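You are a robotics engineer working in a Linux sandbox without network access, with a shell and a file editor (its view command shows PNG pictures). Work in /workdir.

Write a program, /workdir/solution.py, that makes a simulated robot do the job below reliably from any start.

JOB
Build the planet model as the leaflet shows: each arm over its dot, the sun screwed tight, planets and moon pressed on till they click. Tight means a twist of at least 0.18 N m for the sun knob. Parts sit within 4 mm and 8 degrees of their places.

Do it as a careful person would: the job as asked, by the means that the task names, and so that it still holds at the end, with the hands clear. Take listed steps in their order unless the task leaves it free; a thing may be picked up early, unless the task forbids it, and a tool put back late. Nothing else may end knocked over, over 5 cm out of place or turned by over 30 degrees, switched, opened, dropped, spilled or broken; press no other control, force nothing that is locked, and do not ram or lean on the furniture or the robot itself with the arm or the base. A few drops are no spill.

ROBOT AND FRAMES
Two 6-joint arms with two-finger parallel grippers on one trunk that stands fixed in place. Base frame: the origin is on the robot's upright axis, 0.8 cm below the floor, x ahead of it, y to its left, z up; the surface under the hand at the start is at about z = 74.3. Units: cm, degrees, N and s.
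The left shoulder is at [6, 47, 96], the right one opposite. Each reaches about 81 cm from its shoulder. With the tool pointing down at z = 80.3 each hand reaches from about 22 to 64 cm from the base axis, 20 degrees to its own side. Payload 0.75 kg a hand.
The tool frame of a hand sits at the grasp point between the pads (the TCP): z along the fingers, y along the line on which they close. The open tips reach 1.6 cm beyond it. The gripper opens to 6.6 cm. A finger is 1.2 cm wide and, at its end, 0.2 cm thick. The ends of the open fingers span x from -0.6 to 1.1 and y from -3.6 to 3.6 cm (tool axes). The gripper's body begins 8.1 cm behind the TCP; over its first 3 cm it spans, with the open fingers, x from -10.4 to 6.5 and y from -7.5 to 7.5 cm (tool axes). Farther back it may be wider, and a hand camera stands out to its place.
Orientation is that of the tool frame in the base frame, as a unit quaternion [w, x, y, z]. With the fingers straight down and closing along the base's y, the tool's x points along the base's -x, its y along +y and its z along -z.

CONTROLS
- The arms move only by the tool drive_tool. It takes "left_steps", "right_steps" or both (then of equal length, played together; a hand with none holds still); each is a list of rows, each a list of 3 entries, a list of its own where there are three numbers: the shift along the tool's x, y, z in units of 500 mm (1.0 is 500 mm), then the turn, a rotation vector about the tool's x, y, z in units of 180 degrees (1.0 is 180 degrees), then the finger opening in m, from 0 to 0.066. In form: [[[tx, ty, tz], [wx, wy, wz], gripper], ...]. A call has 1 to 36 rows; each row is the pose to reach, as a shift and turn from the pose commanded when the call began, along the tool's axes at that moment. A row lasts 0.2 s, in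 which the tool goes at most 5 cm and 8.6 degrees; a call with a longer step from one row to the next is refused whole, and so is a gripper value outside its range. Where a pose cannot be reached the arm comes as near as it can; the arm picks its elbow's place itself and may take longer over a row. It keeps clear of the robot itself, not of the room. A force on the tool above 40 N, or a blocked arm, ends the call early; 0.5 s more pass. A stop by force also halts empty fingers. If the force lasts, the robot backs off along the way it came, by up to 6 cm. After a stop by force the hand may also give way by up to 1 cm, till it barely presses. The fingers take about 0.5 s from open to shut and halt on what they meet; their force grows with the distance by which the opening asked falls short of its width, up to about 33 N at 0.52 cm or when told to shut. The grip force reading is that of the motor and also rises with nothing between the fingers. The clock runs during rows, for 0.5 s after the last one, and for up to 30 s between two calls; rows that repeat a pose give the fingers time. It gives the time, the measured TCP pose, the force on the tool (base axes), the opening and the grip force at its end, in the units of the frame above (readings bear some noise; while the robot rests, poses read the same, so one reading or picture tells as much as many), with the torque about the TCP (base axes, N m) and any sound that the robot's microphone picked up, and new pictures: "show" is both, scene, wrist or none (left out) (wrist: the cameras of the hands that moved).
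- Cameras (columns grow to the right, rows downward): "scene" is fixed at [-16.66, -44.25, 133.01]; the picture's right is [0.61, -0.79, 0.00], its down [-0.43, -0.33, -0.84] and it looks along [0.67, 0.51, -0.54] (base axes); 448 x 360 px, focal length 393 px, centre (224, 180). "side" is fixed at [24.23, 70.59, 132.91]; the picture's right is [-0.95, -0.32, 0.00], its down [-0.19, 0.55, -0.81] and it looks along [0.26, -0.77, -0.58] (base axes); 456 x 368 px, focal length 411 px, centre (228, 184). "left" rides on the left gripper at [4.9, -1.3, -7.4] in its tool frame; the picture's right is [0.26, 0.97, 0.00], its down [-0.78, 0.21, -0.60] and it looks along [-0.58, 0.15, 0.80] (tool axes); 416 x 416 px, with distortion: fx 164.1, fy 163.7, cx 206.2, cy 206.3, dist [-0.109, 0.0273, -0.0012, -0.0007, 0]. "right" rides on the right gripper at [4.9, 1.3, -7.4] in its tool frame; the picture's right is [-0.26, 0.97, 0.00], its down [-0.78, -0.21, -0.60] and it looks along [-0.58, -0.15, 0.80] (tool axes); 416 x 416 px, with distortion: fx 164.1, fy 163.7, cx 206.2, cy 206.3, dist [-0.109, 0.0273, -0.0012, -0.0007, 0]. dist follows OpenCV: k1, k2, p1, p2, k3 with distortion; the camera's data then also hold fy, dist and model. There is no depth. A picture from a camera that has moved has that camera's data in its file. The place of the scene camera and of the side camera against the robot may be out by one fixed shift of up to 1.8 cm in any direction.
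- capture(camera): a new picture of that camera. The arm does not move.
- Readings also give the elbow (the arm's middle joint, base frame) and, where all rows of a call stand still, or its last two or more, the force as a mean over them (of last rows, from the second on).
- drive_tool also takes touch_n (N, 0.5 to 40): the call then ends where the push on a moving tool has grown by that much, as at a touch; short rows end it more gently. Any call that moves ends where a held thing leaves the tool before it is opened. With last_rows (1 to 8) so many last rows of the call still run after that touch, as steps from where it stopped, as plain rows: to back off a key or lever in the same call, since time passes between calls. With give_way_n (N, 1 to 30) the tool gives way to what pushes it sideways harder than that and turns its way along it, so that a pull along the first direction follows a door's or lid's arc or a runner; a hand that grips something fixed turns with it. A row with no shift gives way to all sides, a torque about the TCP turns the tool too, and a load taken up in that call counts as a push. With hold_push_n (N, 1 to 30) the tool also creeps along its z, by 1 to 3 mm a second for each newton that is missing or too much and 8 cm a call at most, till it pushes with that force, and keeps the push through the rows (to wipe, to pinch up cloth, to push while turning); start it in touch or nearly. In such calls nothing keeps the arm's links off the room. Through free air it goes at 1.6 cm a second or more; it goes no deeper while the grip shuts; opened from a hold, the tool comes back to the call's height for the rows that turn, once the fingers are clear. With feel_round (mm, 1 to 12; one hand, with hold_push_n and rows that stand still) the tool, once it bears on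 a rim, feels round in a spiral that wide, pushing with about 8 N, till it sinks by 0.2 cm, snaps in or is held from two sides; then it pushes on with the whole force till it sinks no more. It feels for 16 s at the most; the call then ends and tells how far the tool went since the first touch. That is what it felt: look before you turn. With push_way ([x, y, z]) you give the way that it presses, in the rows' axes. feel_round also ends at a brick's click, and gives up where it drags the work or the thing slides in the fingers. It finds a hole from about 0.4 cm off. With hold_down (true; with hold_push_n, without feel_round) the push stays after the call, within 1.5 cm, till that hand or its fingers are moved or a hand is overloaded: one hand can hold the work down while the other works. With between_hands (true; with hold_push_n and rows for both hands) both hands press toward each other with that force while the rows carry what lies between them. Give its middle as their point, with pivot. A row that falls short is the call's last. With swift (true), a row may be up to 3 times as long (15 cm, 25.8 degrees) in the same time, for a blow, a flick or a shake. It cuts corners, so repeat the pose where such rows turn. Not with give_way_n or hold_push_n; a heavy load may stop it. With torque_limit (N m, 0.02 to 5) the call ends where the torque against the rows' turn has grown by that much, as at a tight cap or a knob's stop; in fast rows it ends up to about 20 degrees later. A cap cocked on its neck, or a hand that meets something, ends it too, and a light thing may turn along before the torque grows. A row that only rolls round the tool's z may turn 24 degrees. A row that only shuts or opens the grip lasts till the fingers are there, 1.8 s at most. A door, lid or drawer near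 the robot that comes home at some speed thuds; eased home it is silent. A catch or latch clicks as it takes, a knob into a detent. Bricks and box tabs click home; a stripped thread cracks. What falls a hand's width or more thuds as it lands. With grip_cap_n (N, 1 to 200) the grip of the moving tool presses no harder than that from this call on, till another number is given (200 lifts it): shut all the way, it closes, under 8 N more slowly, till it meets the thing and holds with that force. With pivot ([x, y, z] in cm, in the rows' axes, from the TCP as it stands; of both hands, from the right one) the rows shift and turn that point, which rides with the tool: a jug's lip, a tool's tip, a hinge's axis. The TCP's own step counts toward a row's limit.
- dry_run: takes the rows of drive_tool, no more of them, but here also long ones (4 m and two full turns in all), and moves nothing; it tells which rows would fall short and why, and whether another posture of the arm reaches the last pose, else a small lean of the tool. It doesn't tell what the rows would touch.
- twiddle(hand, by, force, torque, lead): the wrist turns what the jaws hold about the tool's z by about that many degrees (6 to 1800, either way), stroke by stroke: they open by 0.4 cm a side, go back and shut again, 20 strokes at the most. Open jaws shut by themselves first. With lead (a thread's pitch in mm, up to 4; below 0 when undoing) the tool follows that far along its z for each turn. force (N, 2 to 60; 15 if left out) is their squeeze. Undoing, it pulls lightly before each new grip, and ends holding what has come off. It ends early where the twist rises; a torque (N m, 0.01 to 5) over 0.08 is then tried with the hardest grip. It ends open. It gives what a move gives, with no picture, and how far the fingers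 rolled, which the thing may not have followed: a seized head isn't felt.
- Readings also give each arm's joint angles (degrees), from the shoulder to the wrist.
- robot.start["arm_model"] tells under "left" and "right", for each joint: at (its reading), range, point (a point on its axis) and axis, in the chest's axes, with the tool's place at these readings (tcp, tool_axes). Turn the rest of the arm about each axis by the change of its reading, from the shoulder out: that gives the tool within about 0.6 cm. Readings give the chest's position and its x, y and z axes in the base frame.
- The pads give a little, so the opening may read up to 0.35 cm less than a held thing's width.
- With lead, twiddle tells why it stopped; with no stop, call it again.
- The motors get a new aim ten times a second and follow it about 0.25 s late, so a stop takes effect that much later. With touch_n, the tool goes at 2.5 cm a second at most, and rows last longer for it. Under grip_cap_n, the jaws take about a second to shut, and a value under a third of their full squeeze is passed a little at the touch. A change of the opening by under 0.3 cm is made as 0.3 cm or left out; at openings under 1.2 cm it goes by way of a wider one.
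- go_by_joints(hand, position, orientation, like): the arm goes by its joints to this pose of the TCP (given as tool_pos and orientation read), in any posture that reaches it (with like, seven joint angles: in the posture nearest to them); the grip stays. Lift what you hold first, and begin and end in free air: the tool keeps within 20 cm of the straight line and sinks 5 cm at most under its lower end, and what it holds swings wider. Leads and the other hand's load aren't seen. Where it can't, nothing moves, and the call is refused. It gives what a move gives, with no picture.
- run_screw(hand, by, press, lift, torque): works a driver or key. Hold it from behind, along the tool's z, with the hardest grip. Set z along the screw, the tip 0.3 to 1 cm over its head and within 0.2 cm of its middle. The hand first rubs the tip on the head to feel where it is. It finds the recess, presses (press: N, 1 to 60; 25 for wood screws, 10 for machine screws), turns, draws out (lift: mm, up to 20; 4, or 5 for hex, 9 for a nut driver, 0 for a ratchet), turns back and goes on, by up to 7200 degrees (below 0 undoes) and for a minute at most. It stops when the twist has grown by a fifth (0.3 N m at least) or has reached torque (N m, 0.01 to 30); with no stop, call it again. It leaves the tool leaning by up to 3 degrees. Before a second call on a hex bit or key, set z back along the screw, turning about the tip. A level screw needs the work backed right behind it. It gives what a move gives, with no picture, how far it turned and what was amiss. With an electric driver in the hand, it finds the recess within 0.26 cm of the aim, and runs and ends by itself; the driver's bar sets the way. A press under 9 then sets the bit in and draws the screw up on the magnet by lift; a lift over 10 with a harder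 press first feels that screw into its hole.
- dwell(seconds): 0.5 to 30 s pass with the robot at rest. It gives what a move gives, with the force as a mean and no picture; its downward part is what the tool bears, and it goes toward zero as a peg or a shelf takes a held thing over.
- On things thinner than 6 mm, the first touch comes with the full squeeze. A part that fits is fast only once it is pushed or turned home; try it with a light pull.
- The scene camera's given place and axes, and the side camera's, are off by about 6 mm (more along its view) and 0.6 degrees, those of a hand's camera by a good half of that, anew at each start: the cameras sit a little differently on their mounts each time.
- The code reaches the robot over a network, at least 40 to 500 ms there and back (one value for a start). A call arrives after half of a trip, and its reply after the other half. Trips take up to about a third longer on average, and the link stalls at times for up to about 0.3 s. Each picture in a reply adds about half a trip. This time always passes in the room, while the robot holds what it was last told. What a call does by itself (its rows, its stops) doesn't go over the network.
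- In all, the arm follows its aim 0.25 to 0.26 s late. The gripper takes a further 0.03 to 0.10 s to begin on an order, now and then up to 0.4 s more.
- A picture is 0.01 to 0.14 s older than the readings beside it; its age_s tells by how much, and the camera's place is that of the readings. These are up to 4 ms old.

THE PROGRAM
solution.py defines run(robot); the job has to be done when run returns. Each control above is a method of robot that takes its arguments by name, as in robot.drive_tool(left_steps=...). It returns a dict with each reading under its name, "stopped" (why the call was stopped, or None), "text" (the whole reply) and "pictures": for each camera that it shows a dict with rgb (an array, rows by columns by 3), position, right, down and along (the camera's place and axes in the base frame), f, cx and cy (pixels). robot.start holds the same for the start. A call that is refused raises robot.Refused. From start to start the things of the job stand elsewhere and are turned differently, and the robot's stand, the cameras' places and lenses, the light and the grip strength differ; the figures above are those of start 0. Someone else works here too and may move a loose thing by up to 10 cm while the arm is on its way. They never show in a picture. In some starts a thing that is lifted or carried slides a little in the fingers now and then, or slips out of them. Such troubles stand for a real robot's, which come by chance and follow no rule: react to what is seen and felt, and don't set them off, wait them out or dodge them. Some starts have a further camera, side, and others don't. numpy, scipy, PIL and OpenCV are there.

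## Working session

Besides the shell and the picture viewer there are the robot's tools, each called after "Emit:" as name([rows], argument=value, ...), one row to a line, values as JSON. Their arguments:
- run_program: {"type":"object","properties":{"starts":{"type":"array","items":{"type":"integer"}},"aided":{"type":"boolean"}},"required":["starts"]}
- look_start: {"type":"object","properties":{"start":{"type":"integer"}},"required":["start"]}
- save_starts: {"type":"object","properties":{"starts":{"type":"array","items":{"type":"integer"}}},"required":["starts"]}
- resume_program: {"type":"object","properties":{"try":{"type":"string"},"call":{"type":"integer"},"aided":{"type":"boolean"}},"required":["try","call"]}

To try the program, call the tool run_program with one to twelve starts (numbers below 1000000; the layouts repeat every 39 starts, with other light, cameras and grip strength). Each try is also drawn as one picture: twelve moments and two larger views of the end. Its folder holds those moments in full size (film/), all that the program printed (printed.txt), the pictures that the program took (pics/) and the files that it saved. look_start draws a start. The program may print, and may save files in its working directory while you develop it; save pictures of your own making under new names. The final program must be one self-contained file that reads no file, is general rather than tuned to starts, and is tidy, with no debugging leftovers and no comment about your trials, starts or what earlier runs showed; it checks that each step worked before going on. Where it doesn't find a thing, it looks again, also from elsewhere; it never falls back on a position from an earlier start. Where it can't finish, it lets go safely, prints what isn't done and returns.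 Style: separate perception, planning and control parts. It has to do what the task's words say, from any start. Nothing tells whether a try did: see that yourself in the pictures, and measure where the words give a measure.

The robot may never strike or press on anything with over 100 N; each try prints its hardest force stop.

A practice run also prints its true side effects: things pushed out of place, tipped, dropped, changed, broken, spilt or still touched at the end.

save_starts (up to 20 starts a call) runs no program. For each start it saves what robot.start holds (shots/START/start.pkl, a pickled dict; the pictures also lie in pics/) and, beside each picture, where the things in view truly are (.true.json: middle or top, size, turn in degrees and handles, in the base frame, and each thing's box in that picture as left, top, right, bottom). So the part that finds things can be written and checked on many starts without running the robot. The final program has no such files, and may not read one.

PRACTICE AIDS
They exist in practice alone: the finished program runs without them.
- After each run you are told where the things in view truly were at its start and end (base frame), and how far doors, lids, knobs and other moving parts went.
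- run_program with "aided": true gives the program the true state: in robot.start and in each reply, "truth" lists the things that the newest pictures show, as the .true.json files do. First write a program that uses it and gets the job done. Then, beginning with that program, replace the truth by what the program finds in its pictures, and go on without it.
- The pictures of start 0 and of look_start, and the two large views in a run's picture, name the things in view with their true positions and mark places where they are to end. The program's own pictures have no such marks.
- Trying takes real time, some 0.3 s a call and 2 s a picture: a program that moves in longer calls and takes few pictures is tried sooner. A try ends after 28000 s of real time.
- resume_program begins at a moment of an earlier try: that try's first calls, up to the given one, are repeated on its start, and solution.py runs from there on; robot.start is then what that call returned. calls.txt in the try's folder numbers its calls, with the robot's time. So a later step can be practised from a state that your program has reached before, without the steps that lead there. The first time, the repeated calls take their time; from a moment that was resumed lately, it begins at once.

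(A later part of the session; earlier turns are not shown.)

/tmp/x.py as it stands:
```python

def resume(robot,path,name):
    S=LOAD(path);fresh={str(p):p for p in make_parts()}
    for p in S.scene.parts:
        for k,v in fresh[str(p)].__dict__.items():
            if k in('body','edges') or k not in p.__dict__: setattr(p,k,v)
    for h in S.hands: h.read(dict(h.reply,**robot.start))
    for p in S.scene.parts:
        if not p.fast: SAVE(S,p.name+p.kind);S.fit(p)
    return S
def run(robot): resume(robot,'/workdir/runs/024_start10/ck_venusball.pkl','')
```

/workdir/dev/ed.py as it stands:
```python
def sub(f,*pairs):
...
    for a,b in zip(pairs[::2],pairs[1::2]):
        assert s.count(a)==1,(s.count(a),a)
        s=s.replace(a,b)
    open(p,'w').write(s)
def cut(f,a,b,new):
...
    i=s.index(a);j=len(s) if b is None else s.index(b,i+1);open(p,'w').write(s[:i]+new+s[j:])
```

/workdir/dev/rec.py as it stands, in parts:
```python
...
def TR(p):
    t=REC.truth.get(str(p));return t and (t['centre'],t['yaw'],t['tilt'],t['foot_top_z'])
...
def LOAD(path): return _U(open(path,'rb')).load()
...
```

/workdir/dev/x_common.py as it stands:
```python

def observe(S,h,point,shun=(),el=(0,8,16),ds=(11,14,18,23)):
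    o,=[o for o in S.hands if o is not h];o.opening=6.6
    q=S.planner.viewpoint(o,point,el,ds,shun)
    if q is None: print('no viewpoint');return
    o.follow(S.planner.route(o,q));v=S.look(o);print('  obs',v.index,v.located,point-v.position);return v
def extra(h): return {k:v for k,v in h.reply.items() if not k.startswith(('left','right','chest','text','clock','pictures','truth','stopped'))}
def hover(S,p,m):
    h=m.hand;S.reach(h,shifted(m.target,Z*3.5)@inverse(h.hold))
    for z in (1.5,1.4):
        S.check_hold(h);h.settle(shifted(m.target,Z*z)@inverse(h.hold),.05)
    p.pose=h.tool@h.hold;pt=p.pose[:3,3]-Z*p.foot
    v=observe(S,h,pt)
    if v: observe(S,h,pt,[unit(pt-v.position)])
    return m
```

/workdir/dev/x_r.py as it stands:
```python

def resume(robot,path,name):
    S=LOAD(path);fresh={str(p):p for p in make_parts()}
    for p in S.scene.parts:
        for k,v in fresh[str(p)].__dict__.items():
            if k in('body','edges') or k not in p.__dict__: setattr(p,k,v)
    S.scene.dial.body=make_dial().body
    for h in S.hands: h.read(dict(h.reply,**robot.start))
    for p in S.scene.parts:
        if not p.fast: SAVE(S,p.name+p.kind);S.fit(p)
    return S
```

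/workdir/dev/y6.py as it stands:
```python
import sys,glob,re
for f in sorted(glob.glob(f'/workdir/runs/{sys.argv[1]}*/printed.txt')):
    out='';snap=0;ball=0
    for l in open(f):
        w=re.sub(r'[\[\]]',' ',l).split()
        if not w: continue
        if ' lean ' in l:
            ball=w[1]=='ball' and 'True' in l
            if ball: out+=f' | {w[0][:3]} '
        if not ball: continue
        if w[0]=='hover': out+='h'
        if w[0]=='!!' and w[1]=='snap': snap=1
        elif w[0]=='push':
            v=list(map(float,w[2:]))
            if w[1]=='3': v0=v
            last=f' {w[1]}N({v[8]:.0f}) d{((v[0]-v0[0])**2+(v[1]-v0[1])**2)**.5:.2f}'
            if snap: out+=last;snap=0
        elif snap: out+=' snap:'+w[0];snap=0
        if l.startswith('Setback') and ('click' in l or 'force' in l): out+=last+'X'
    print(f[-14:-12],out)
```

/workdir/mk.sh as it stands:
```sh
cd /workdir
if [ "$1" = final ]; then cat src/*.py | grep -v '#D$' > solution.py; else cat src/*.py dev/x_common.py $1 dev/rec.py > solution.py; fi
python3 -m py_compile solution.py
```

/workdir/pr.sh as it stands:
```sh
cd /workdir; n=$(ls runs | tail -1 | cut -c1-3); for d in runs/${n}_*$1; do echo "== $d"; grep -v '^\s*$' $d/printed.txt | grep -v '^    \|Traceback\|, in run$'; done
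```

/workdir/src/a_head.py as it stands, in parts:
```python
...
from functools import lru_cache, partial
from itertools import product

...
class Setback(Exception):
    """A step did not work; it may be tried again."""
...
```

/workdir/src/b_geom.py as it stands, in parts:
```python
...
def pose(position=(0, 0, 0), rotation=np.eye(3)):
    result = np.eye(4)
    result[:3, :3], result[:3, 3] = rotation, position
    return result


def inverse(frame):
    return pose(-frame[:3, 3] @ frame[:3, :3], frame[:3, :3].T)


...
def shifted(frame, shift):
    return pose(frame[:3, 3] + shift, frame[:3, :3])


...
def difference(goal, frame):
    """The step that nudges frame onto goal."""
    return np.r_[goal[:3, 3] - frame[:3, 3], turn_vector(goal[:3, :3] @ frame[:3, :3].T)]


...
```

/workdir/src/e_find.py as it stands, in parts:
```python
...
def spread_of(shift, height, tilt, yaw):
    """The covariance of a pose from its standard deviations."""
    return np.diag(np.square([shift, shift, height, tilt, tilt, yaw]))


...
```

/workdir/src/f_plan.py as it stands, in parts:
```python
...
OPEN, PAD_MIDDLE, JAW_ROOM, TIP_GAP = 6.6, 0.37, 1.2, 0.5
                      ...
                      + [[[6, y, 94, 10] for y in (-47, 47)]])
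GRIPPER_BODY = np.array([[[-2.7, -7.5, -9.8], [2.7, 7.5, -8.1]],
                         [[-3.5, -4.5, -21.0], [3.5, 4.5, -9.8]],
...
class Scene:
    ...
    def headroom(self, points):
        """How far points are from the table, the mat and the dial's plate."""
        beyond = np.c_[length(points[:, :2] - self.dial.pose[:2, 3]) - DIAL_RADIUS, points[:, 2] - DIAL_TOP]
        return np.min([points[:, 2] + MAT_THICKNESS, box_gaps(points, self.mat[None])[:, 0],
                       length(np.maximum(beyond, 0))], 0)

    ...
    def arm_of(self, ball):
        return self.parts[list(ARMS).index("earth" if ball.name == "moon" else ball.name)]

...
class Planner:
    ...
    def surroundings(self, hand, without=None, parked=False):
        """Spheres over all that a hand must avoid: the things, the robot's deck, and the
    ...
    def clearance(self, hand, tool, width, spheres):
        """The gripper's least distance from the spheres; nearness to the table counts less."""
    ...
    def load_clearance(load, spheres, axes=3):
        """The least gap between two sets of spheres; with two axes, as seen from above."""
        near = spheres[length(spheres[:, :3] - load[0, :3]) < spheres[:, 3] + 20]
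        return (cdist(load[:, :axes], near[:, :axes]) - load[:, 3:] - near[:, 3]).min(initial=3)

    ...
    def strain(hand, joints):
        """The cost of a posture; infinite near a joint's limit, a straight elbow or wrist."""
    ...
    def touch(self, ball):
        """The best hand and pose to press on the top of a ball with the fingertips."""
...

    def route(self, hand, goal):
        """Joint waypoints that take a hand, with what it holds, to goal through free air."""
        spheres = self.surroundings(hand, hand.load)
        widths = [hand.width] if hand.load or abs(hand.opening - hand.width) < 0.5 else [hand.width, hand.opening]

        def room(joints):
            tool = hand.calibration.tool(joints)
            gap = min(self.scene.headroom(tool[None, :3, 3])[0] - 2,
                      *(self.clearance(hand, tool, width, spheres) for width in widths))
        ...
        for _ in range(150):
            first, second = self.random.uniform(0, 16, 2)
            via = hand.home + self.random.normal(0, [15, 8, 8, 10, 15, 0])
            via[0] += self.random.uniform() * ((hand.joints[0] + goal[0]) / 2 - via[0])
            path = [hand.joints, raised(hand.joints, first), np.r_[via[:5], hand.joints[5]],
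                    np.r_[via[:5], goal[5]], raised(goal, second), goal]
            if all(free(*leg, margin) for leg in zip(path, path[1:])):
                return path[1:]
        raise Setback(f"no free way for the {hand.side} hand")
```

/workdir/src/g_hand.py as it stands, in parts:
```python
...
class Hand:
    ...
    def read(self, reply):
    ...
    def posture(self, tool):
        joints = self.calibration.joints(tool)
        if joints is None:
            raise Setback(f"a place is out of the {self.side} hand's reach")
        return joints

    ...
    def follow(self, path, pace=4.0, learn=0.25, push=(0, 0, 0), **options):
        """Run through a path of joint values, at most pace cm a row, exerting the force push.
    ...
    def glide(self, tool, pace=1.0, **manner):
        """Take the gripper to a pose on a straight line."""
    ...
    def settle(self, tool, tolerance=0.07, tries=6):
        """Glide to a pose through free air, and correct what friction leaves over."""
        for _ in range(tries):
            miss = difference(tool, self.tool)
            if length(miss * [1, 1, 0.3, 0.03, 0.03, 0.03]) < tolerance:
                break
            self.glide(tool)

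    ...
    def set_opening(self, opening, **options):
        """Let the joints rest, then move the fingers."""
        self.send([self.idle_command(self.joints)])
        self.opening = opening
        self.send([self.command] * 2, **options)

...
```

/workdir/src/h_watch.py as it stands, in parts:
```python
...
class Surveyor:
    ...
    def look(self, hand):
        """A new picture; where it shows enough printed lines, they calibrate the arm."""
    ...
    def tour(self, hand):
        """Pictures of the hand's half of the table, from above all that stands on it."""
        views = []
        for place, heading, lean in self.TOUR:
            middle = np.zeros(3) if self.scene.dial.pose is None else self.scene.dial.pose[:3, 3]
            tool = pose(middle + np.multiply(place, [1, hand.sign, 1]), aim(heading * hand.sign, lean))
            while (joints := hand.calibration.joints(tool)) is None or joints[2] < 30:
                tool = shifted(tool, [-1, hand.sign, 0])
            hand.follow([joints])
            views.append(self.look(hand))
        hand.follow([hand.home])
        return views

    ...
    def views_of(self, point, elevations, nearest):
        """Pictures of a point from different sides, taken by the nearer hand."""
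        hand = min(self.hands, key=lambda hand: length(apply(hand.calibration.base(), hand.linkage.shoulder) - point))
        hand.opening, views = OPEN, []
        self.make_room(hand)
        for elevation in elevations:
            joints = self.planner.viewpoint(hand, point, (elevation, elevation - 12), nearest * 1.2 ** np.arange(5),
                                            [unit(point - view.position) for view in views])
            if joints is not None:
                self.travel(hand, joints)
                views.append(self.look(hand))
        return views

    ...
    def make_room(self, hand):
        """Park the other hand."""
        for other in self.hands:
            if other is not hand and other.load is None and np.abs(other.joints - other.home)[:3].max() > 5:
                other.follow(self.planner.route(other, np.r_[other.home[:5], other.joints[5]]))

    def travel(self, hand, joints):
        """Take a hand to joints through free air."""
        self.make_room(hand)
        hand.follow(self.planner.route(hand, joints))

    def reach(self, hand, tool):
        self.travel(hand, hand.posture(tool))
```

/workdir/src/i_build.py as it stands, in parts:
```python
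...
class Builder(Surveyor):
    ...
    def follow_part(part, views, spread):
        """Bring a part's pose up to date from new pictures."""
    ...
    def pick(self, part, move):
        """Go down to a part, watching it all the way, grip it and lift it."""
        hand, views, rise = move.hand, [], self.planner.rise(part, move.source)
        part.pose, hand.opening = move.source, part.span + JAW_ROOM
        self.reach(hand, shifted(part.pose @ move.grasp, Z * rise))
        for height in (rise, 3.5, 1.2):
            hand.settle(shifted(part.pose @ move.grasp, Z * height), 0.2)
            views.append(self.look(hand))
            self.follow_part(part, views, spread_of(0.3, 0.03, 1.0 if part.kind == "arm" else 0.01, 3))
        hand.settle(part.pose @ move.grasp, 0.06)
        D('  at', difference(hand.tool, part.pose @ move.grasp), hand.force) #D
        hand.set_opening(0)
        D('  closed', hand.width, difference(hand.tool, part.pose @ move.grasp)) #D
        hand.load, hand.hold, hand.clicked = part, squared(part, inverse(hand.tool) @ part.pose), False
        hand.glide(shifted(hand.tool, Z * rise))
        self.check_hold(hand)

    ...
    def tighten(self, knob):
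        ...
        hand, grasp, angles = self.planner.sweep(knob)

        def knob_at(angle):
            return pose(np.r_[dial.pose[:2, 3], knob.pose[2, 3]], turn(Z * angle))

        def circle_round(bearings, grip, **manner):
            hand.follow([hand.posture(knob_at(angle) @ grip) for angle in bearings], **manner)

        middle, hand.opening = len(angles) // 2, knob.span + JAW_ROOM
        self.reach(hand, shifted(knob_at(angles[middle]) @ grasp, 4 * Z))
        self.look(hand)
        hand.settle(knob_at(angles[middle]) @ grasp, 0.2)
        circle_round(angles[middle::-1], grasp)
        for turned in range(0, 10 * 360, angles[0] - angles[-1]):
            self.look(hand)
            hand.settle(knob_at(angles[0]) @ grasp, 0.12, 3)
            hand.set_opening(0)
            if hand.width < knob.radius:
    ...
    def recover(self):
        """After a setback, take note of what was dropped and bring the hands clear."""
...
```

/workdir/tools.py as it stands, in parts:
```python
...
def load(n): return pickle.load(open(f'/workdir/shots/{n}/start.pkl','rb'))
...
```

```bash
cd /workdir && for f in runs/02[789]_start*/printed.txt; do if grep -q "does not click" $f; then echo "== $f"; grep -B14 -A12 "does not click" $f | grep -v checkpoint | cut -c1-120 | head -44; fi; done | head -150; ls tmp/sv*.pkl | wc -l; cat dev/u6.py; cat dev/par.sh par.sh 2>/dev/null
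```

```text
== runs/028_start28/printed.txt
  in [ 0.01  0.17  0.65  0.5  -0.01  0.01] [-8.  -4.6  7.9]
Setback: the venus ball does not go over its pin
venus ball right lean 40 yb -90 cost 3.1 True 1171.8
  pin [ 0.08 -0.07 -0.27  1.22  2.74 -1.1 ] merit 0.54 [161, 162]
  hold 163 True [-0.    0.01  0.   -0.   -0.   -0.  ] 1.77 ([59.9, -4.2, 88.8], -98.0, 22, [87.3, 90.3])
  hover [ 0.03 -0.01  1.15 -0.04  0.11  0.14]
  dip [-0.01 -0.18  0.17 -0.32  0.78 -0.02] [-13.7  -8.4   2. ]
  in [ 0.2  -0.15  0.04  0.12  0.27 -0.38] [6.1 2.3 8.5]
  !! thud None
  fit 164 True [-0.14 -0.65 -0.   -0.   -0.    0.  ]
  push 3 [-0.22 -0.17 -1.   -0.71  0.92  0.19] [2.1 0.6 2.5] 0.54
  push 6 [-0.39 -0.25 -1.63 -1.32  1.09  0.48] [10.3  5.  -3.7] 0.54
  end ([74.9, -3.2, 74.8], -63.0, 126, [73.0, 76.6]) ([55.1, -1.6, 80.9], -86.0, 0, [74.5, 87.2])
Setback: the venus ball does not click
  fit 166 True [-0.2  -0.03 -0.   -0.   -0.    0.  ]
  push 3 [-0.18 -0.12 -0.89 -0.69  0.75  0.21] [0.1 1.7 2.8] 0.45
  push 6 [-0.49 -0.35 -1.88 -1.44  1.6   0.35] [1.8 1.1 3.3] 0.45
  end ([74.9, -3.2, 74.8], -63.0, 126, [73.0, 76.6]) ([55.1, -1.6, 80.9], -86.0, 0, [74.5, 87.2])
Setback: the venus ball does not click
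  fit 168 True [ 0.17  0.03 -0.01 -0.    0.   -0.  ]
  push 3 [-0.23 -0.28 -1.08 -0.8   0.87 -0.23] [-3.8 -2.6  1.6] 0.51
  push 6 [-0.43 -0.39 -1.66 -1.4   1.75 -0.01] [-2.3 -1.  -4.4] 0.51
  end ([74.9, -3.2, 74.8], -63.0, 126, [73.0, 76.6]) ([55.1, -1.6, 80.9], -86.0, 0, [74.5, 87.2])
Setback: the venus ball does not click
  fit 170 True [-0.1  -0.13  0.    0.   -0.   -0.  ]
  push 3 [-0.25 -0.12 -0.99 -0.71  0.79  0.21] [ 1.4 -0.1  3.3] 0.42
  push 6 [-0.57 -0.35 -1.83 -1.54  1.62  0.49] [ 2.6  2.  -5.1] 0.42
  end ([74.9, -3.2, 74.8], -63.0, 126, [73.0, 76.6]) ([55.1, -1.6, 80.9], -86.0, 0, [74.5, 87.2])
Setback: the venus ball does not click
  fit 172 True [-0.12  0.05  0.    0.   -0.    0.  ]
  push 3 [-0.28 -0.11 -0.93 -0.46  0.78  0.1 ] [1.3 1.  2.9] 0.45
  push 6 [-0.41 -0.2  -1.72 -1.13  1.34  0.34] [-3.5 -2.8  2. ] 0.45
  end ([74.9, -3.2, 74.8], -63.0, 126, [73.0, 76.6]) ([55.1, -1.6, 80.9], -86.0, 0, [74.5, 87.2])
Setback: the venus ball does not click
  fit 174 True [ 0.17  0.07 -0.01 -0.    0.   -0.  ]
  push 3 [-0.23 -0.15 -0.98 -0.68  0.85  0.16] [1.4 0.  3.8] 0.48
  push 6 [-0.37 -0.3  -1.62 -1.29  1.4   0.29] [11.3  7.2 -3.2] 0.48
  end ([74.9, -3.2, 74.8], -63.0, 126, [73.0, 76.6]) ([55.1, -1.6, 80.9], -86.0, 0, [74.5, 87.2])
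Setback: the venus ball does not click
  fit 176 True [-0.12 -0.02 -0.   -0.   -0.    0.  ]
  push 3 [-0.31 -0.09 -0.79 -0.71  0.91  0.46] [1.8 1.7 3.3] 0.54
  push 6 [-0.44 -0.39 -1.75 -1.33  1.54  0.52] [0.  1.7 3.2] 0.54
  end ([74.9, -3.2, 74.8], -63.0, 126, [73.0, 76.6]) ([55.1, -1.6, 80.9], -86.0, 0, [74.5, 87.2])
Setback: the venus ball does not click
== runs/028_start30/printed.txt
  dip [-0.12  0.    0.34  0.33  0.35 -0.17] [-8.5  8.6  1.9]
  in [-0.04 -0.06  0.28 -0.13 -0.07  0.08] [ 3.6 -5.7 11.8]
  fit 129 True [-0.13  0.01  0.   -0.    0.   -0.  ]
  push 3 [ 0.01 -0.01  0.41 -0.13 -0.3   0.05] [ 1.7 -2.8 11.1] 0.53
  push 6 [-0.04 -0.01  0.36 -0.12 -0.16  0.06] [-3.9  3.6 12.1] 0.53
  push 9 [-0.06  0.01  0.34 -0.12 -0.16  0.04] [-1.8 -0.7 17.8] 0.53
  push 12 [-0.22  0.    0.25  0.11  0.12  0.01] [-2.3  0.7 18. ] 0.56
  push 15 [-0.22  0.01  0.25  0.1   0.14  0.02] [-5.7  2.8 22. ] 0.56
  push 18 [-0.22  0.01  0.24  0.13  0.14  0.01] [ 4.7 -5.8 26.5] 0.56
  push 21 [-0.24  0.02  0.24  0.17  0.17  0.01] [ 0.7 -3.  29.3] 0.56
  push 24 [-0.23  0.03  0.24  0.13  0.24 -0.02] [-3.5  2.3 32. ] 0.56
  push 27 [-0.23  0.04  0.24  0.14  0.25 -0.01] [ 2.3 -3.2 35. ] 0.56
  push 30 [-0.22  0.06  0.23  0.21  0.16  0.11] [-2.5  1.7 38.1] 0.59
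  end ([50.6, 2.0, 87.3], -25.0, 0, [86.2, 88.5]) ([45.9, 4.3, 80.6], -86.0, 0, [74.3, 86.9])
Setback: the venus ball does not click
  fit 131 True [ 0.06 -0.   -0.    0.    0.    0.  ]
  push 3 [ 0.05 -0.11  0.29 -0.19 -0.14  0.  ] [ 6.  -6.1 12. ] 0.47
  push 6 [ 0.02 -0.08  0.27 -0.17 -0.24 -0.08] [ 6.  -6.2 14. ] 0.47
  push 9 [ 0.02 -0.08  0.27 -0.1  -0.25 -0.01] [ 5.8 -7.8 16.4] 0.47
  push 12 [ 0.02 -0.08  0.26 -0.19 -0.2   0.02] [ 5.3 -7.4 19.8] 0.47
  !! snap None
  push 15 [ 0.02 -0.07  0.26 -0.25 -0.14  0.06] [ 7.7 -9.6 22.2] 0.47
  end ([50.6, 2.0, 87.4], -25.0, 0, [86.2, 88.5]) ([45.9, 4.3, 80.6], -86.0, 0, [74.3, 86.9])
  inspect mercury ball False [] 0 ([67.0, -14.8, 74.2], -31.0, 74, [73.0, 75.4])
Setback: the mercury ball is not where it was
== runs/029_start11/printed.txt
  in [-0.01  0.05 -0.08  0.03  0.    0.2 ] [ 4.7  3.5 11.6]
  fit 172 True [ 0.02 -0.06  0.    0.   -0.   -0.  ]
  push 3 [ 0.02  0.06  0.2   0.35 -0.13 -0.07] [ 5.7  6.7 10. ] 0.43
  push 6 [ 0.07 -0.1   0.11  0.16 -0.15  0.19] [ 5.8  6.4 13.5] 0.43
  push 9 [-0.   -0.16  0.08 -0.09  0.01 -0.01] [-1.5 -3.  15.2] 0.43
  push 12 [-0.03 -0.15  0.06 -0.12 -0.05  0.21] [-1.8 -1.7 17.7] 0.43
  push 15 [-0.03 -0.15  0.04 -0.14 -0.07  0.22] [-3.2 -3.7 20.6] 0.43
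  push 18 [-0.03 -0.15  0.03 -0.19 -0.14  0.27] [ 4.9  3.5 25.4] 0.43
  push 21 [-0.03 -0.14  0.03 -0.22 -0.27  0.42] [-0.4  0.3 26.6] 0.43
  push 24 [-0.03 -0.14  0.01 -0.23 -0.26  0.41] [-3.6 -2.6 29.4] 0.43
  push 27 [-0.04 -0.16 -0.01 -0.34 -0.11  0.12] [-2.1 -1.  33.7] 0.43
  push 30 [-0.05 -0.16 -0.02 -0.4  -0.16  0.1 ] [-4.5 -3.1 35.5] 0.43
  !! snap None
  end ([40.6, 2.1, 86.3], -105.0, 0, [85.5, 87.2]) ([49.6, 6.2, 79.9], -94.0, 0, [73.6, 86.3])
Setback: the moon ball does not click
  fit 174 True [ 0.02 -0.04  0.   -0.   -0.   -0.  ]
  push 3 [ 0.07 -0.02  0.07 -0.25  0.23 -0.13] [-3.  -4.3  9. ] 0.43
  push 6 [ 0.1   0.01  0.04 -0.2   0.06 -0.12] [-1.7 -3.6 14.5] 0.47
  push 9 [ 0.07 -0.01  0.   -0.25  0.02  0.06] [-1.6 -3.6 14.9] 0.47
  push 12 [ 0.07 -0.01 -0.02 -0.28  0.04  0.07] [-0.1 -2.3 18. ] 0.47
  push 15 [ 0.06  0.   -0.07 -0.29  0.05  0.07] [ 2.3  1.8 22.8] 0.51
  push 18 [ 0.06 -0.03 -0.12 -0.35  0.09  0.06] [ 7.4  6.7 28.4] 0.51
  push 21 [ 0.04 -0.21 -0.19 -0.72  0.17  0.05] [-2.2 -3.7 27.9] 0.55
  push 24 [ 0.03 -0.29 -0.23 -1.02  0.06  0.22] [-1.6 -3.3 30.1] 0.59
  push 27 [ 0.03 -0.36 -0.27 -1.13  0.15  0.2 ] [ 3.   1.6 35.5] 0.59
  !! None stopped in row 1 (right hand): the force on the tool passed its limit at 40 N (the readings are from after the
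Setback: stopped in row 1 (right hand): the force on the tool passed its limit at 40 N (the readings are from after the 
  fit 175 True [-0.05  0.11  0.    0.   -0.    0.  ]
  push 3 [ 0.08 -0.14 -0.    0.03  0.13 -0.25] [-4.4 -4.   6.9] 0.51
  push 6 [ 0.06 -0.19 -0.05 -0.26 -0.08 -0.11] [ 2.   0.5 12.3] 0.51
  push 9 [ 0.03 -0.23 -0.1  -0.45 -0.03 -0.01] [-3.8 -4.3 14.2] 0.51
  push 12 [-0.01 -0.25 -0.15 -0.47  0.01 -0.13] [-1.3 -3.  18.2] 0.55
  push 15 [-0.02 -0.38 -0.22 -0.78  0.17 -0.06] [-4.5 -6.6 20. ] 0.55
  push 18 [ 0.01 -0.46 -0.28 -0.94  0.29 -0.08] [-4.1 -5.9 22.8] 0.55
  push 21 [ 0.02 -0.46 -0.29 -1.    0.21 -0.03] [-0.9 -4.3 25.8] 0.55
  push 24 [ 0.01 -0.49 -0.34 -1.1   0.18  0.01] [ 3.1  3.  32.1] 0.59
  push 27 [ 0.   -0.54 -0.39 -1.17  0.22  0.24] [-1.3 -2.8 32.9] 0.59
  push 30 [-0.01 -0.63 -0.45 -1.5   0.13  0.41] [ -7.8 -10.1  35.3] 0.62
  end ([40.6, 2.2, 86.3], -105.0, 0, [85.5, 87.2]) ([49.6, 6.3, 79.9], -94.0, 0, [73.6, 86.3])
Setback: the moon ball does not click
  fit 177 True [-0.02  0.    0.    0.   -0.    0.  ]
  push 3 [ 0.04 -0.16 -0.   -0.33  0.09  0.18] [2.5 1.6 8.1] 0.51
  push 6 [ 0.05 -0.13 -0.05 -0.21  0.1   0.09] [ 4.7  2.3 12.3] 0.51
  push 9 [ 0.04 -0.16 -0.07 -0.3   0.05  0.13] [ 3.2  1.3 13.7] 0.55
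== runs/029_start12/printed.txt
Setback: stopped in row 1 (right hand): the force on the tool passed its limit at 40 N (the readings are from after the 
  fit 172 True [ 0.   -0.01  0.   -0.   -0.   -0.  ]
  push 3 [ 0.01  0.06  0.14  0.29 -0.01 -0.05] [ 0.8  2.2 11.7] 0.49
  push 6 [ 0.03 -0.    0.17  0.18 -0.01 -0.07] [-6.  -9.  10.9] 0.49
  push 9 [-0.01  0.03  0.13  0.11  0.04 -0.01] [-5.2 -9.8 14.6] 0.49
  push 12 [-0.07  0.06  0.09  0.31  0.    0.01] [ 1.5  1.5 19.9] 0.49
  push 15 [-0.11  0.03  0.07  0.22  0.09  0.02] [-1.8 -4.2 22. ] 0.49
  push 18 [-0.12  0.02  0.06  0.2   0.1   0.02] [ 3.1  4.8 27.7] 0.49
  push 21 [-0.12  0.02  0.06  0.3   0.29 -0.07] [-7.  -9.2 27.1] 0.49
  push 24 [-0.13  0.01  0.04  0.3   0.29 -0.07] [ -6.5 -11.5  30.6] 0.49
  push 27 [-0.13  0.01  0.04  0.3   0.29 -0.07] [-6.8 -9.3 32.8] 0.49
  push 30 [-0.14 -0.01  0.03  0.33  0.38 -0.21] [-1.4 -3.8 38.7] 0.49
  end ([39.3, -1.6, 86.5], -159.0, 0, [85.7, 87.3]) ([47.4, 4.0, 80.0], -84.0, 0, [73.7, 86.3])
Setback: the moon ball does not click
  fit 174 True [-0.01  0.01  0.    0.    0.    0.  ]
  push 3 [ 0.11 -0.04  0.17  0.12  0.01 -0.19] [ 7.7  9.  11.5] 0.53
  push 6 [ 0.04 -0.02  0.15  0.06  0.09 -0.13] [-5.5 -9.1 10. ] 0.53
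  push 9 [ 0.04  0.02  0.12  0.14 -0.01 -0.09] [ 5.7  6.6 18.8] 0.54
  push 12 [-0.03 -0.03  0.09  0.04  0.13 -0.09] [-3.6 -6.9 17.2] 0.53
  push 15 [-0.05 -0.04  0.08  0.08  0.34 -0.15] [ -6.2 -10.   20.2] 0.53
  push 18 [-0.05 -0.04  0.07  0.05  0.36 -0.15] [ -6.8 -12.8  24.8] 0.53
  push 21 [-0.03 -0.04  0.06  0.07  0.22 -0.13] [ 7.   7.3 33.7] 0.56
  !! None stopped in row 1 (right hand): the force on the tool passed its limit at 40 N (the readings are from after the
Setback: stopped in row 1 (right hand): the force on the tool passed its limit at 40 N (the readings are from after the 
== runs/029_start16/printed.txt
  in [ 0.03 -0.02  0.06 -0.19 -0.09 -0.06] [ 4.2 -3.2  8.8]
  in [ 0.    0.01  0.06  0.12 -0.19 -0.03] [ 4.2 -1.7 11. ]
  fit 230 True [ 0.01 -0.02  0.    0.    0.    0.  ]
  push 3 [ 0.01 -0.02  0.09  0.11 -0.05 -0.15] [ 0.4 -2.6  8.6] 0.55
  push 6 [ 0.01  0.02  0.05  0.44 -0.34 -0.4 ] [ 4.9 -5.3 12.7] 0.55
  push 9 [ 0.01  0.11 -0.02  0.19  0.03  0.22] [ 5.3 -4.9 14.2] 0.57
  push 12 [-0.04  0.2  -0.07  0.52  0.2   0.12] [-5.4  3.9 16.6] 0.59
  push 15 [-0.05  0.2  -0.08  0.51  0.25  0.09] [-1.2 -0.2 19.7] 0.59
14
from lib import *
for n in map(int,sys.argv[1:]):
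    V,o=sv(n);t0=time.time();c=o['centre'];m=Mosaic(V,c+[-30,-44],c+[36,44])
    dial=make_dial();yaw=find_dial_yaw(c,best_views(V,np.r_[c,DIAL_TOP]));dial.pose=pose(np.r_[c,0],turn(Z*yaw));lf=make_leaflet();lf.pose=find_leaflet(lf,m)
    sc=Scene();sc.dial=dial;sc.leaflet=lf;sc.mat=find_mat(m);P=sc.parts;F=find_parts(sc,m,GROUNDS[:2]);my=bearing(o['M'][:3,0])
    txt='%d yaw %.1f:'%(n,wrap(yaw-my-o['truth']['star dial']['yaw']))
    for p in P:
        if p not in F: txt+=f' MISS({p})';continue
        T=o['truth'][str(p)];t=true_pose(T,o['M']);e=length(t[:2,3]-F[p][:2,3])
        if e>.5: txt+=f' {e:.1f}({p})'
        txt+=' %+.0f'%(100*(F[p][2,3]-p.foot))
        if p.kind in('arm','collar') or p.name=='saturn': txt+='/%.0f'%(tilt(F[p])-T['tilt'])
        if T['tilt']>10: txt+='L'
    print(txt,'%.0fs'%(time.time()-t0))
    o['found']={str(p):f for p,f in F.items()};o['found'][str(dial)]=dial.pose;o['found'][str(lf)]=lf.pose;o['mat']=find_mat(m);pickle.dump(o,open(f'/workdir/tmp/sv{n}.pkl','wb'))
# par.sh script args... : run a dev script over its arguments on both CPUs
s=$1; shift; echo "$@" | tr ' ' '\n' | OMP_NUM_THREADS=1 OPENBLAS_NUM_THREADS=1 xargs -P2 -n1 python3 $s
```

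```bash
cd /workdir/dev && cat > z2.py <<'E'
from lib import *
from collections import Counter
c=Counter()
for d in sorted(glob.glob('/workdir/runs/029_*'))[:10]:
    L=pickle.load(open(d+'/log.pkl','rb'))
    for n,k,r in L:
        if isinstance(r,str): continue
        c[(n,'heard' in r,str(r.get('heard')))]+=1
        if n=='capture': ex=r
print(c);print({k:(v if k not in('pictures','truth') else '...') for k,v in ex.items()});print(ex.get('truth',[None])[:2] if ex.get('truth') else None)
E
python z2.py; python y6.py 029 | cut -c1-200 | head -30; grep -n "checkpoint moon\|checkpoint earthb" ../runs/029_start12/printed.txt; cat rec.py
```

```text
Counter({('drive_tool', False, 'None'): 7308, ('capture', False, 'None'): 2234, ('go_by_joints', False, 'None'): 84, ('drive_tool', True, 'snap'): 55, ('start', False, 'None'): 10, ('drive_tool', True, 'thud'): 1})
{'stopped': None, 'text': 'taken', 'taken': '', 'truth': '...', 'pictures': '...'}
[{'name': 'star dial', 'centre': [48.4, 4.7, 81.4], 'size': [25.6, 25.6, 12.7], 'yaw': -89.0, 'tilt': 0, 'foot_top_z': [75.1, 87.8]}, {'name': 'saturn arm', 'centre': [48.3, 10.0, 82.7], 'size': [13.4, 3.0, 10.0], 'yaw': 91.0, 'tilt': 0, 'foot_top_z': [77.7, 87.7]}]
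t0  | ven h 15N(25) d0.08 | mer h 9N(14) d0.17 | mar h snap:in | moo h 9N(15) d0.10 | ear h 12N(18) d0.06 | sat h 12N(19) d0.09 | jup hh snap:in
11  | ven h 6N(13) d0.10 | mer h 3N(11) d0.00 | mar h 18N(27) d0.20 | moo h snap:end 30N(36) d0.23X 27N(36) d0.34X 30N(35) d0.50X 24N(31) d0.33X 24N(34) d0.15X 30N(34) d0.06X 27N(39) d0.07X 27N(33) d0
12  | ven h snap:in | mer h 24N(30) d0.03X 9N(17) d0.04 | mar h 9N(14) d0.11 | moo h 27N(35) d0.09X 27N(35) d0.05X 24N(33) d0.16X 27N(33) d0.16X 30N(39) d0.17X 21N(34) d0.14X 15N(21) d0.06 | ear h 3N(
14  | ven h 15N(20) d0.17 | mer h snap:checkpoint | mar h snap:in | moo hh 12N(17) d0.09 | ear h 6N(12) d0.03 | sat hh 6N(12) d0.01 | jup h 9N(15) d0.18
16  | ven h snap:in | mer h 18N(24) d0.14 | mar h 30N(36) d0.27X 30N(37) d0.25X 15N(21) d0.12 | moo h 9N(14) d0.04 | ear h 18N(22) d0.11 | sat h 15N(22) d0.14 | jup hhh 12N(16) d0.13
18  | ven h 6N(11) d0.14 | mer hh snap:in | mar hh 9N(14) d0.03 | moo h snap:in | ear h 12N(19) d0.13 | sat h 12N(17) d0.11
28  | ven h 30N(37) d0.25X 21N(25) d0.13 | mer h snap:in | mar h snap:in
30  | ven h 21N(23) d0.13 | mer h snap:in | mar h 15N(20) d0.19 | moo h 6N(12) d0.06 | ear h snap:in | sat h 3N(11) d0.00 | jup h 9N(15) d0.07
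35  | ven h 6N(12) d0.08 | mer h 12N(18) d0.15 | mar h 15N(19) d0.10 | moo hhhh | moo hhhh | moo h 15N(21) d0.12 | ear hh 9N(15) d0.09 | sat h 12N(20) d0.05 | jup h 6N(12) d0.05
t7 
227:checkpoint moonball call 695
255:checkpoint moonball1 call 751
268:checkpoint moonball2 call 770
280:checkpoint moonball3 call 790
293:checkpoint moonball4 call 809
307:checkpoint moonball5 call 831
318:checkpoint moonball6 call 847
327:checkpoint earthball call 863

# ---- development recorder ----
import pickle as _pk, time as _time, traceback as _tb, sys as _sys
np.set_printoptions(precision=2, suppress=True, linewidth=170)
_VIEWS=[];D=print
class _Rec:
    def __init__(s, robot): s._r = robot; s.start = robot.start; s.Refused = robot.Refused; s.log = [('start', {}, robot.start)]; s.truth={}
    def __getattr__(s, name):
        if name.startswith('__'): raise AttributeError(name)
        def f(**k):
            try: r = getattr(s._r, name)(**k)
            except s.Refused as e: s.log.append((name, k, str(e))); raise
            if r.get('truth') and name=='capture':
                T=r['truth'];T=T.get('things',T) if isinstance(T,dict) else T
                for t in T: s.truth[t['name']]=t
            s.log.append((name, k, r)); return r
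        return f
_look=Surveyor.look
def _look2(s,hand):
    v=_look(s,hand);v.index=len(_VIEWS)
    _VIEWS.append(dict({k:x for k,x in v.__dict__.items() if k!='tones'},rgb=v.rgb.astype(np.uint8),side=hand.side,mount=hand.mount,width=hand.width,hold=hand.hold,load=str(hand.load),call=len(REC.log)-1,
        poses={str(t):t.pose for t in s.scene.parts+[s.scene.dial,s.scene.leaflet]},truth=dict(REC.truth),by=_sys._getframe(1).f_code.co_name,base=hand.calibration.base()))
    return v
Surveyor.look=_look2
def TR(p):
    t=REC.truth.get(str(p));return t and (t['centre'],t['yaw'],t['tilt'],t['foot_top_z'])
class _P(_pk.Pickler):
    def persistent_id(s,o):
        if o is REC: return 'REC'
        if isinstance(o,type) and globals().get(o.__name__) is o and o.__module__==__name__: return o.__name__
class _U(_pk.Unpickler):
    def persistent_load(s,k): return globals()[k]
def SAVE(o,name):
    with open(f'ck_{name}.pkl','wb') as f: _P(f).dump(o)
    print('checkpoint',name,'call',sum(not isinstance(r,str) for _,_,r in REC.log)-1)
def LOAD(path): return _U(open(path,'rb')).load()
_run = run
def run(robot):
    global REC
    REC = _Rec(robot); t = _time.time()
    try: _run(REC)
    except Exception: _tb.print_exc(file=_sys.stdout); print('CRASH')
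    finally:
        _pk.dump(REC.log, open('log.pkl', 'wb')); _pk.dump(_VIEWS, open('views.pkl', 'wb')); print('real', round(_time.time() - t), 'cpu', round(_time.process_time()), 'views', len(_VIEWS)); print(' ' * 2600)
```

```bash
cd /workdir && cp -r src bak/src_d && (cat dev/x_r.py; cat <<'E'
def run(robot):
    S=LOAD('/workdir/runs/029_start12/ck_moonball2.pkl')
    for h in S.hands: h.read(dict(h.reply,**robot.start))
    S.recover()
    ball=[p for p in S.scene.parts if not p.fast][0];arm=S.scene.arm_of(ball)
    hand,tool=S.planner.touch(ball)
    touch, hand.opening, hand.clicked = inverse(ball.pose) @ tool, ball.span + JAW_ROOM, False
    S.reach(hand, shifted(tool, 3 * Z))
    S.follow_part(ball, [S.look(hand)], spread_of(0.1, 0.03, 0.01, 0.01))
    hand.set_opening(TIP_GAP)
    hand.settle(shifted(ball.pose @ touch, 0.7 * Z), 0.1)
    o,=[o for o in S.hands if o is not hand]
    v=observe(S,hand,ball.pose[:3,3]-.6*Z,ds=(9,11,14,18))
    print(hand.side,tool[:3,:3],TR(ball),TR(arm))
    for force in (3,6,9,12,16,20,12,6,3,0):
        hand.glide(ball.pose @ touch, learn=0, push=-force * Z)
        S.look(o)
        print('  push', force, difference(hand.tool, ball.pose @ touch), hand.force, hand.width,TR(ball),TR(arm))
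        if hand.clicked: break
    hand.glide(shifted(hand.tool, 4 * Z), learn=0);S.look(o);print(TR(ball),TR(arm))
E
) > /tmp/x.py; sh mk.sh /tmp/x.py
```

```text
(no output)
```

Emit:
resume_program(try="029_start12", call=770, aided=true)

```text
start 12: the program ran to its end; ended at 1268 s after 9 calls; force stops 3, the hardest at 40 N; side effects: none; picture: runs/030_start12/film.png
truly, at the start (base frame, cm): star dial middle [48.0, 3.8, 80.0], turned -85.0 degrees; saturn arm middle [31.1, 12.4, 78.4], turned 93.0 degrees; jupiter arm middle [32.3, -20.5, 77.8], turned -63.0 degrees; mars arm middle [35.7, 30.8, 77.4], turned 132.0 degrees; earth arm middle [45.6, -12.5, 76.4], turned -179.0 degrees; venus arm middle [44.5, 31.3, 76.0], turned -77.0 degrees; mercury arm middle [51.0, -20.3, 75.4], turned 139.0 degrees; spacer collar middle [50.9, 31.0, 74.3], turned 91.0 degrees; saturn ball middle [45.7, 23.8, 75.1], turned 11.0 degrees; jupiter ball middle [59.3, -12.4, 75.4], turned -65.0 degrees; mars ball middle [52.8, 20.4, 74.7], turned 172.0 degrees; earth ball middle [63.6, -28.0, 74.9], turned -176.0 degrees; moon ball middle [58.5, -23.1, 74.5], turned 172.0 degrees; venus ball middle [27.2, 34.3, 74.8], turned -8.0 degrees; mercury ball middle [39.4, -29.4, 74.6], turned -96.0 degrees; sun knob middle [32.3, -10.3, 75.8], turned 25.0 degrees
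truly, at the end (base frame, cm): star dial middle [47.4, 4.0, 80.0], turned -84.0 degrees; saturn arm middle [46.9, 9.3, 81.3], turned 96.0 degrees; jupiter arm middle [47.9, -0.6, 81.9], turned -84.0 degrees; mars arm middle [50.5, 6.2, 82.5], turned 35.0 degrees; earth arm middle [43.7, 1.4, 83.2], turned -145.0 degrees; venus arm middle [49.4, 3.1, 83.8], turned -25.0 degrees; mercury arm middle [46.1, 4.6, 84.5], turned 155.0 degrees; spacer collar middle [47.4, 4.0, 84.6], turned 16.0 degrees; saturn ball middle [45.7, 23.8, 75.1], turned 11.0 degrees; jupiter ball middle [59.3, -12.4, 75.4], turned -65.0 degrees; mars ball middle [54.2, 8.8, 86.7], turned -153.0 degrees; earth ball middle [63.6, -28.0, 74.9], turned -176.0 degrees; moon ball middle [39.4, -1.7, 86.5], turned -156.0 degrees; venus ball middle [52.1, 1.8, 86.8], turned -159.0 degrees; mercury ball middle [43.9, 5.6, 86.5], turned -18.0 degrees; sun knob middle [47.4, 4.0, 87.4], turned -25.0 degrees
```

```bash
cd /workdir && sh pr.sh | cut -c1-260
```

```text
== runs/030_start12
  !! None stopped in row 1 (right hand): the force on the tool passed its limit at 40 N (the readings are from after the stop); the commanded pose is now the measured one
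  !! None stopped in row 1 (right hand): the force on the tool passed its limit at 40 N (the readings are from after the stop); the commanded pose is now the measured one
  fit 0 True [-0.03  0.05 -0.    0.    0.   -0.  ]
  File "solution.py", line 2009, in observe
  File "solution.py", line 1419, in route
<run_path>.Setback: no free way for the left hand
CRASH
real 22 cpu 12 views 1
```

```bash
cd /workdir/dev && cat ed.py && cat > /tmp/e.py <<'E'
from ed import *
cut('f_plan','    def route(self','        raise Setback(f"no free way','''    def route(self, hand, goal, opening=None):
        """Joint waypoints that take a hand, with what it holds, to goal through free air.
        At the first of them the fingers have room to change to a new opening."""
        spheres, opening = self.surroundings(hand, hand.load), opening or hand.width

        def room(joints, width=opening):
            tool = hand.calibration.tool(joints)
            gap = min(self.scene.headroom(tool[None, :3, 3])[0] - 2, self.clearance(hand, tool, width, spheres))
            if hand.load is None:
                return gap
            load = hand.load.spheres(tool @ hand.hold)
            return min(gap, self.load_clearance(load, spheres), (self.scene.headroom(load[:, :3]) - load[:, 3]).min())

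        def free(path, margin, width=opening):
            return all(room(joints, width) >= margin for start, end in zip(path, path[1:])
                       for joints in np.linspace(start, end, int(np.abs(end - start) @ SWEEP / 1.5) + 2))

        def raised(joints, height):
            higher = hand.calibration.joints(shifted(hand.calibration.tool(joints), Z * height))
            return joints if self.strain(hand, higher) == np.inf or abs(higher[5] - joints[5]) > 90 else higher

        def exits(joints, width):
            """The roomy postures above this one that can be reached from it."""
            tight, above = min(margin, room(joints, width) - 0.1), [raised(joints, z) for z in (0, 5, 10, 16)]
            return [higher for higher in above if free([joints, higher], tight, width)
                    and all(room(higher, between) >= margin for between in np.linspace(width, opening, 3))]

        margin = np.clip(0.8 * min(room(hand.joints, hand.width), room(goal)), 0.1, 1.8)
        ends = list(product(exits(hand.joints, hand.width), exits(goal, opening))) if room(goal) > -0.1 else []
        ends.sort(key=lambda pair: sum(hand.calibration.tool(joints)[2, 3] for joints in pair))
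        for first, last in ends:
            if free([first, last], margin):
                return [first, last, goal]
        for _, (first, last) in zip(range(160), cycle(ends)):
            via = hand.home + self.random.normal(0, [15, 8, 8, 10, 15, 0])
            via[0] += self.random.uniform() * ((first[0] + last[0]) / 2 - via[0])
            path = [first, np.r_[via[:5], first[5]], np.r_[via[:5], last[5]], last]
            if free(path, margin):
                return path + [goal]
''')
sub('a_head','import product','import cycle, product')
sub('f_plan','GRIPPER_BODY = ','SWEEP = np.array([1.1, 1.1, 0.8, 0.35, 0.35, 0.22])  # How far a degree of each joint may move the gripper.\nGRIPPER_BODY = ')
cut('h_watch','    def travel(','        self.travel(hand, hand.posture(tool))','''    def travel(self, hand, joints, opening=None):
        """Take a hand to joints through free air, and its fingers to an opening on the way."""
        self.make_room(hand)
        path = self.planner.route(hand, joints, opening)
        if opening not in (None, hand.opening):
            hand.follow([path.pop(0)])
            hand.set_opening(opening)
        hand.follow(path)

    def reach(self, hand, tool, opening=None):
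''')
sub('h_watch','self.travel(hand, hand.posture(tool))','self.travel(hand, hand.posture(tool), opening)',
 'hand.opening, views = OPEN, []','views = []','self.travel(hand, joints)\n','self.travel(hand, joints, OPEN)\n')
sub('i_build','''        part.pose, hand.opening = move.source, part.span + JAW_ROOM
        self.reach(hand, shifted(part.pose @ move.grasp, Z * rise))''','''        part.pose = move.source
        self.reach(hand, shifted(part.pose @ move.grasp, Z * rise), part.span + JAW_ROOM)''',
'''        middle, hand.opening = len(angles) // 2, knob.span + JAW_ROOM
        self.reach(hand, shifted(knob_at(angles[middle]) @ grasp, 4 * Z))''','''        middle = len(angles) // 2
        self.reach(hand, shifted(knob_at(angles[middle]) @ grasp, 4 * Z), knob.span + JAW_ROOM)''',
'''        touch, hand.opening, hand.clicked = inverse(ball.pose) @ tool, ball.span + JAW_ROOM, False
        self.reach(hand, shifted(tool, 3 * Z))''','''        touch, hand.clicked = inverse(ball.pose) @ tool, False
        self.reach(hand, shifted(tool, 3 * Z), ball.span + JAW_ROOM)''')
E
PYTHONPATH=. python /tmp/e.py; cd ..; grep -n "opening" src/i_build.py src/h_watch.py | grep -v set_opening; (cat dev/x_r.py; cat <<'E'
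def run(robot):
    S=LOAD('/workdir/runs/029_start12/ck_moonball2.pkl')
    for h in S.hands: h.read(dict(h.reply,**robot.start))
    S.recover()
    ball=[p for p in S.scene.parts if not p.fast][0];arm=S.scene.arm_of(ball)
    hand,tool=S.planner.touch(ball)
    touch, hand.clicked = inverse(ball.pose) @ tool, False
    S.reach(hand, shifted(tool, 3 * Z), ball.span + JAW_ROOM)
    S.follow_part(ball, [S.look(hand)], spread_of(0.1, 0.03, 0.01, 0.01))
    hand.set_opening(TIP_GAP)
    hand.settle(shifted(ball.pose @ touch, 0.7 * Z), 0.1)
    o,=[o for o in S.hands if o is not hand]
    o.set_opening(6.6)
    try: v=observe(S,hand,ball.pose[:3,3]-.6*Z,ds=(9,11,14,18))
    except Setback: v=None
    if v is None: o=hand
    print(hand.side,tool[:3,:3],TR(ball),TR(arm))
    for force in (3,6,9,12,16,20,12,6,3,0):
        hand.glide(ball.pose @ touch, learn=0, push=-force * Z)
        S.look(o)
        print('  push', force, difference(hand.tool, ball.pose @ touch), hand.force, hand.width,TR(ball),TR(arm))
        if hand.clicked: break
    hand.glide(shifted(hand.tool, 4 * Z), learn=0);S.look(o);print(TR(ball),TR(arm))
E
) > /tmp/x.py; sh mk.sh /tmp/x.py
```

```text
def sub(f,*pairs):
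    p='/workdir/src/'+f.removesuffix('.py')+'.py' if '/' not in f else f;s=open(p).read()
    for a,b in zip(pairs[::2],pairs[1::2]):
        assert s.count(a)==1,(s.count(a),a)
        s=s.replace(a,b)
    open(p,'w').write(s)
def cut(f,a,b,new):
    p='/workdir/src/'+f.removesuffix('.py')+'.py' if '/' not in f else f;s=open(p).read();assert s.count(a)==1,(s.count(a),a)
    i=s.index(a);j=len(s) if b is None else s.index(b,i+1);open(p,'w').write(s[:i]+new+s[j:])
src/h_watch.py:123:    def travel(self, hand, joints, opening=None):
src/h_watch.py:124:        """Take a hand to joints through free air, and its fingers to an opening on the way."""
src/h_watch.py:126:        path = self.planner.route(hand, joints, opening)
src/h_watch.py:127:        if opening not in (None, hand.opening):
src/h_watch.py:132:    def reach(self, hand, tool, opening=None):
src/h_watch.py:133:        self.travel(hand, hand.posture(tool), opening)
```

Emit:
resume_program(try="029_start12", call=770, aided=true)

```text
start 12: the program ran to its end; ended at 1293 s after 36 calls; force stops 1, the hardest at 40 N; side effects: none; picture: runs/031_start12/film.png
truly, at the start (base frame, cm): star dial middle [48.0, 3.8, 80.0], turned -85.0 degrees; saturn arm middle [31.1, 12.4, 78.4], turned 93.0 degrees; jupiter arm middle [32.3, -20.5, 77.8], turned -63.0 degrees; mars arm middle [35.7, 30.8, 77.4], turned 132.0 degrees; earth arm middle [45.6, -12.5, 76.4], turned -179.0 degrees; venus arm middle [44.5, 31.3, 76.0], turned -77.0 degrees; mercury arm middle [51.0, -20.3, 75.4], turned 139.0 degrees; spacer collar middle [50.9, 31.0, 74.3], turned 91.0 degrees; saturn ball middle [45.7, 23.8, 75.1], turned 11.0 degrees; jupiter ball middle [59.3, -12.4, 75.4], turned -65.0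 degrees; mars ball middle [52.8, 20.4, 74.7], turned 172.0 degrees; earth ball middle [63.6, -28.0, 74.9], turned -176.0 degrees; moon ball middle [58.5, -23.1, 74.5], turned 172.0 degrees; venus ball middle [27.2, 34.3, 74.8], turned -8.0 degrees; mercury ball middle [39.4, -29.4, 74.6], turned -96.0 degrees; sun knob middle [32.3, -10.3, 75.8], turned 25.0 degrees
truly, at the end (base frame, cm): star dial middle [47.4, 4.0, 80.0], turned -84.0 degrees; saturn arm middle [46.9, 9.3, 81.3], turned 96.0 degrees; jupiter arm middle [47.9, -0.6, 81.9], turned -84.0 degrees; mars arm middle [50.5, 6.2, 82.5], turned 35.0 degrees; earth arm middle [43.8, 1.4, 83.2], turned -145.0 degrees; venus arm middle [49.4, 3.1, 83.8], turned -25.0 degrees; mercury arm middle [46.1, 4.6, 84.5], turned 155.0 degrees; spacer collar middle [47.4, 4.0, 84.6], turned 15.0 degrees; saturn ball middle [45.7, 23.8, 75.1], turned 11.0 degrees; jupiter ball middle [59.3, -12.4, 75.4], turned -65.0 degrees; mars ball middle [54.3, 8.8, 86.7], turned -153.0 degrees; earth ball middle [63.6, -28.0, 74.9], turned -176.0 degrees; moon ball middle [39.4, -1.6, 86.5], turned -160.0 degrees; venus ball middle [52.1, 1.8, 86.8], turned -159.0 degrees; mercury ball middle [44.0, 5.6, 86.5], turned -18.0 degrees; sun knob middle [47.4, 4.0, 87.4], turned -25.0 degrees
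```

```bash
cd /workdir && sh pr.sh | cut -c1-260
```

```text
== runs/031_start12
  !! None stopped in row 1 (right hand): the force on the tool passed its limit at 40 N (the readings are from after the stop); the commanded pose is now the measured one
  !! None stopped in row 1 (right hand): the force on the tool passed its limit at 40 N (the readings are from after the stop); the commanded pose is now the measured one
  fit 0 True [-0.03  0.06 -0.    0.   -0.   -0.  ]
right [[-0.  1.  0.]
 [ 1.  0.  0.]
 [ 0.  0. -1.]] ([39.4, -1.7, 86.5], -156.0, 0, [85.7, 87.4]) ([43.7, 1.4, 83.2], -145.0, 0, [80.1, 86.2])
  push 3 [ 0.01 -0.05  0.21  0.07  0.01  0.09] [-0.8 -4.5  9. ] 0.42 ([39.4, -1.7, 86.5], -156.0, 1, [85.7, 87.4]) ([43.7, 1.4, 83.2], -145.0, 0, [80.1, 86.2])
  push 6 [ 0.01 -0.03  0.2   0.05 -0.14  0.19] [ 0.2 -1.6 11.9] 0.42 ([39.4, -1.7, 86.5], -156.0, 1, [85.7, 87.4]) ([43.7, 1.4, 83.2], -145.0, 0, [80.1, 86.2])
  push 9 [-0.05  0.02  0.14  0.22  0.08  0.15] [-1.1 -2.7 17.2] 0.44 ([39.4, -1.6, 86.5], -157.0, 4, [85.6, 87.4]) ([43.7, 1.4, 83.2], -145.0, 0, [80.1, 86.2])
  push 12 [-0.1   0.03  0.09  0.08  0.36  0.14] [ -7.2 -10.3  18. ] 0.44 ([39.3, -1.6, 86.4], -157.0, 6, [85.5, 87.4]) ([43.7, 1.4, 83.1], -145.0, 0, [80.1, 86.2])
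  push 16 [-0.1   0.05  0.07  0.15  0.32  0.13] [-1. -1. 23.] 0.48 ([39.3, -1.6, 86.4], -158.0, 7, [85.5, 87.3]) ([43.7, 1.4, 83.1], -145.0, 0, [80.1, 86.2])
  push 20 [-0.11  0.04  0.06  0.2   0.42  0.1 ] [-3.9 -4.3 27.3] 0.48 ([39.3, -1.6, 86.4], -158.0, 7, [85.5, 87.3]) ([43.7, 1.4, 83.1], -145.0, 0, [80.1, 86.2])
  push 12 [-0.12  0.07  0.05 -0.04  0.37  0.21] [ -6.2 -10.3  17.6] 0.48 ([39.3, -1.6, 86.4], -157.0, 7, [85.5, 87.3]) ([43.7, 1.4, 83.1], -145.0, 0, [80.1, 86.2])
  push 6 [-0.07  0.07  0.09  0.01  0.28  0.19] [ 1.4  4.6 14.7] 0.48 ([39.4, -1.6, 86.4], -158.0, 6, [85.5, 87.3]) ([43.7, 1.4, 83.1], -145.0, 0, [80.1, 86.2])
  push 3 [-0.    0.06  0.15  0.05  0.1   0.27] [-1.5 -0.4 10.3] 0.48 ([39.4, -1.6, 86.5], -158.0, 5, [85.6, 87.4]) ([43.7, 1.4, 83.1], -145.0, 0, [80.1, 86.2])
  push 0 [ 0.04  0.08  0.28  0.13 -0.14  0.3 ] [12.2 15.9  0.1] 0.42 ([39.4, -1.6, 86.5], -160.0, 0, [85.7, 87.4]) ([43.8, 1.4, 83.2], -145.0, 0, [80.1, 86.2])
([39.4, -1.6, 86.5], -160.0, 0, [85.7, 87.4]) ([43.8, 1.4, 83.2], -145.0, 0, [80.1, 86.2])
real 77 cpu 8 views 12
```

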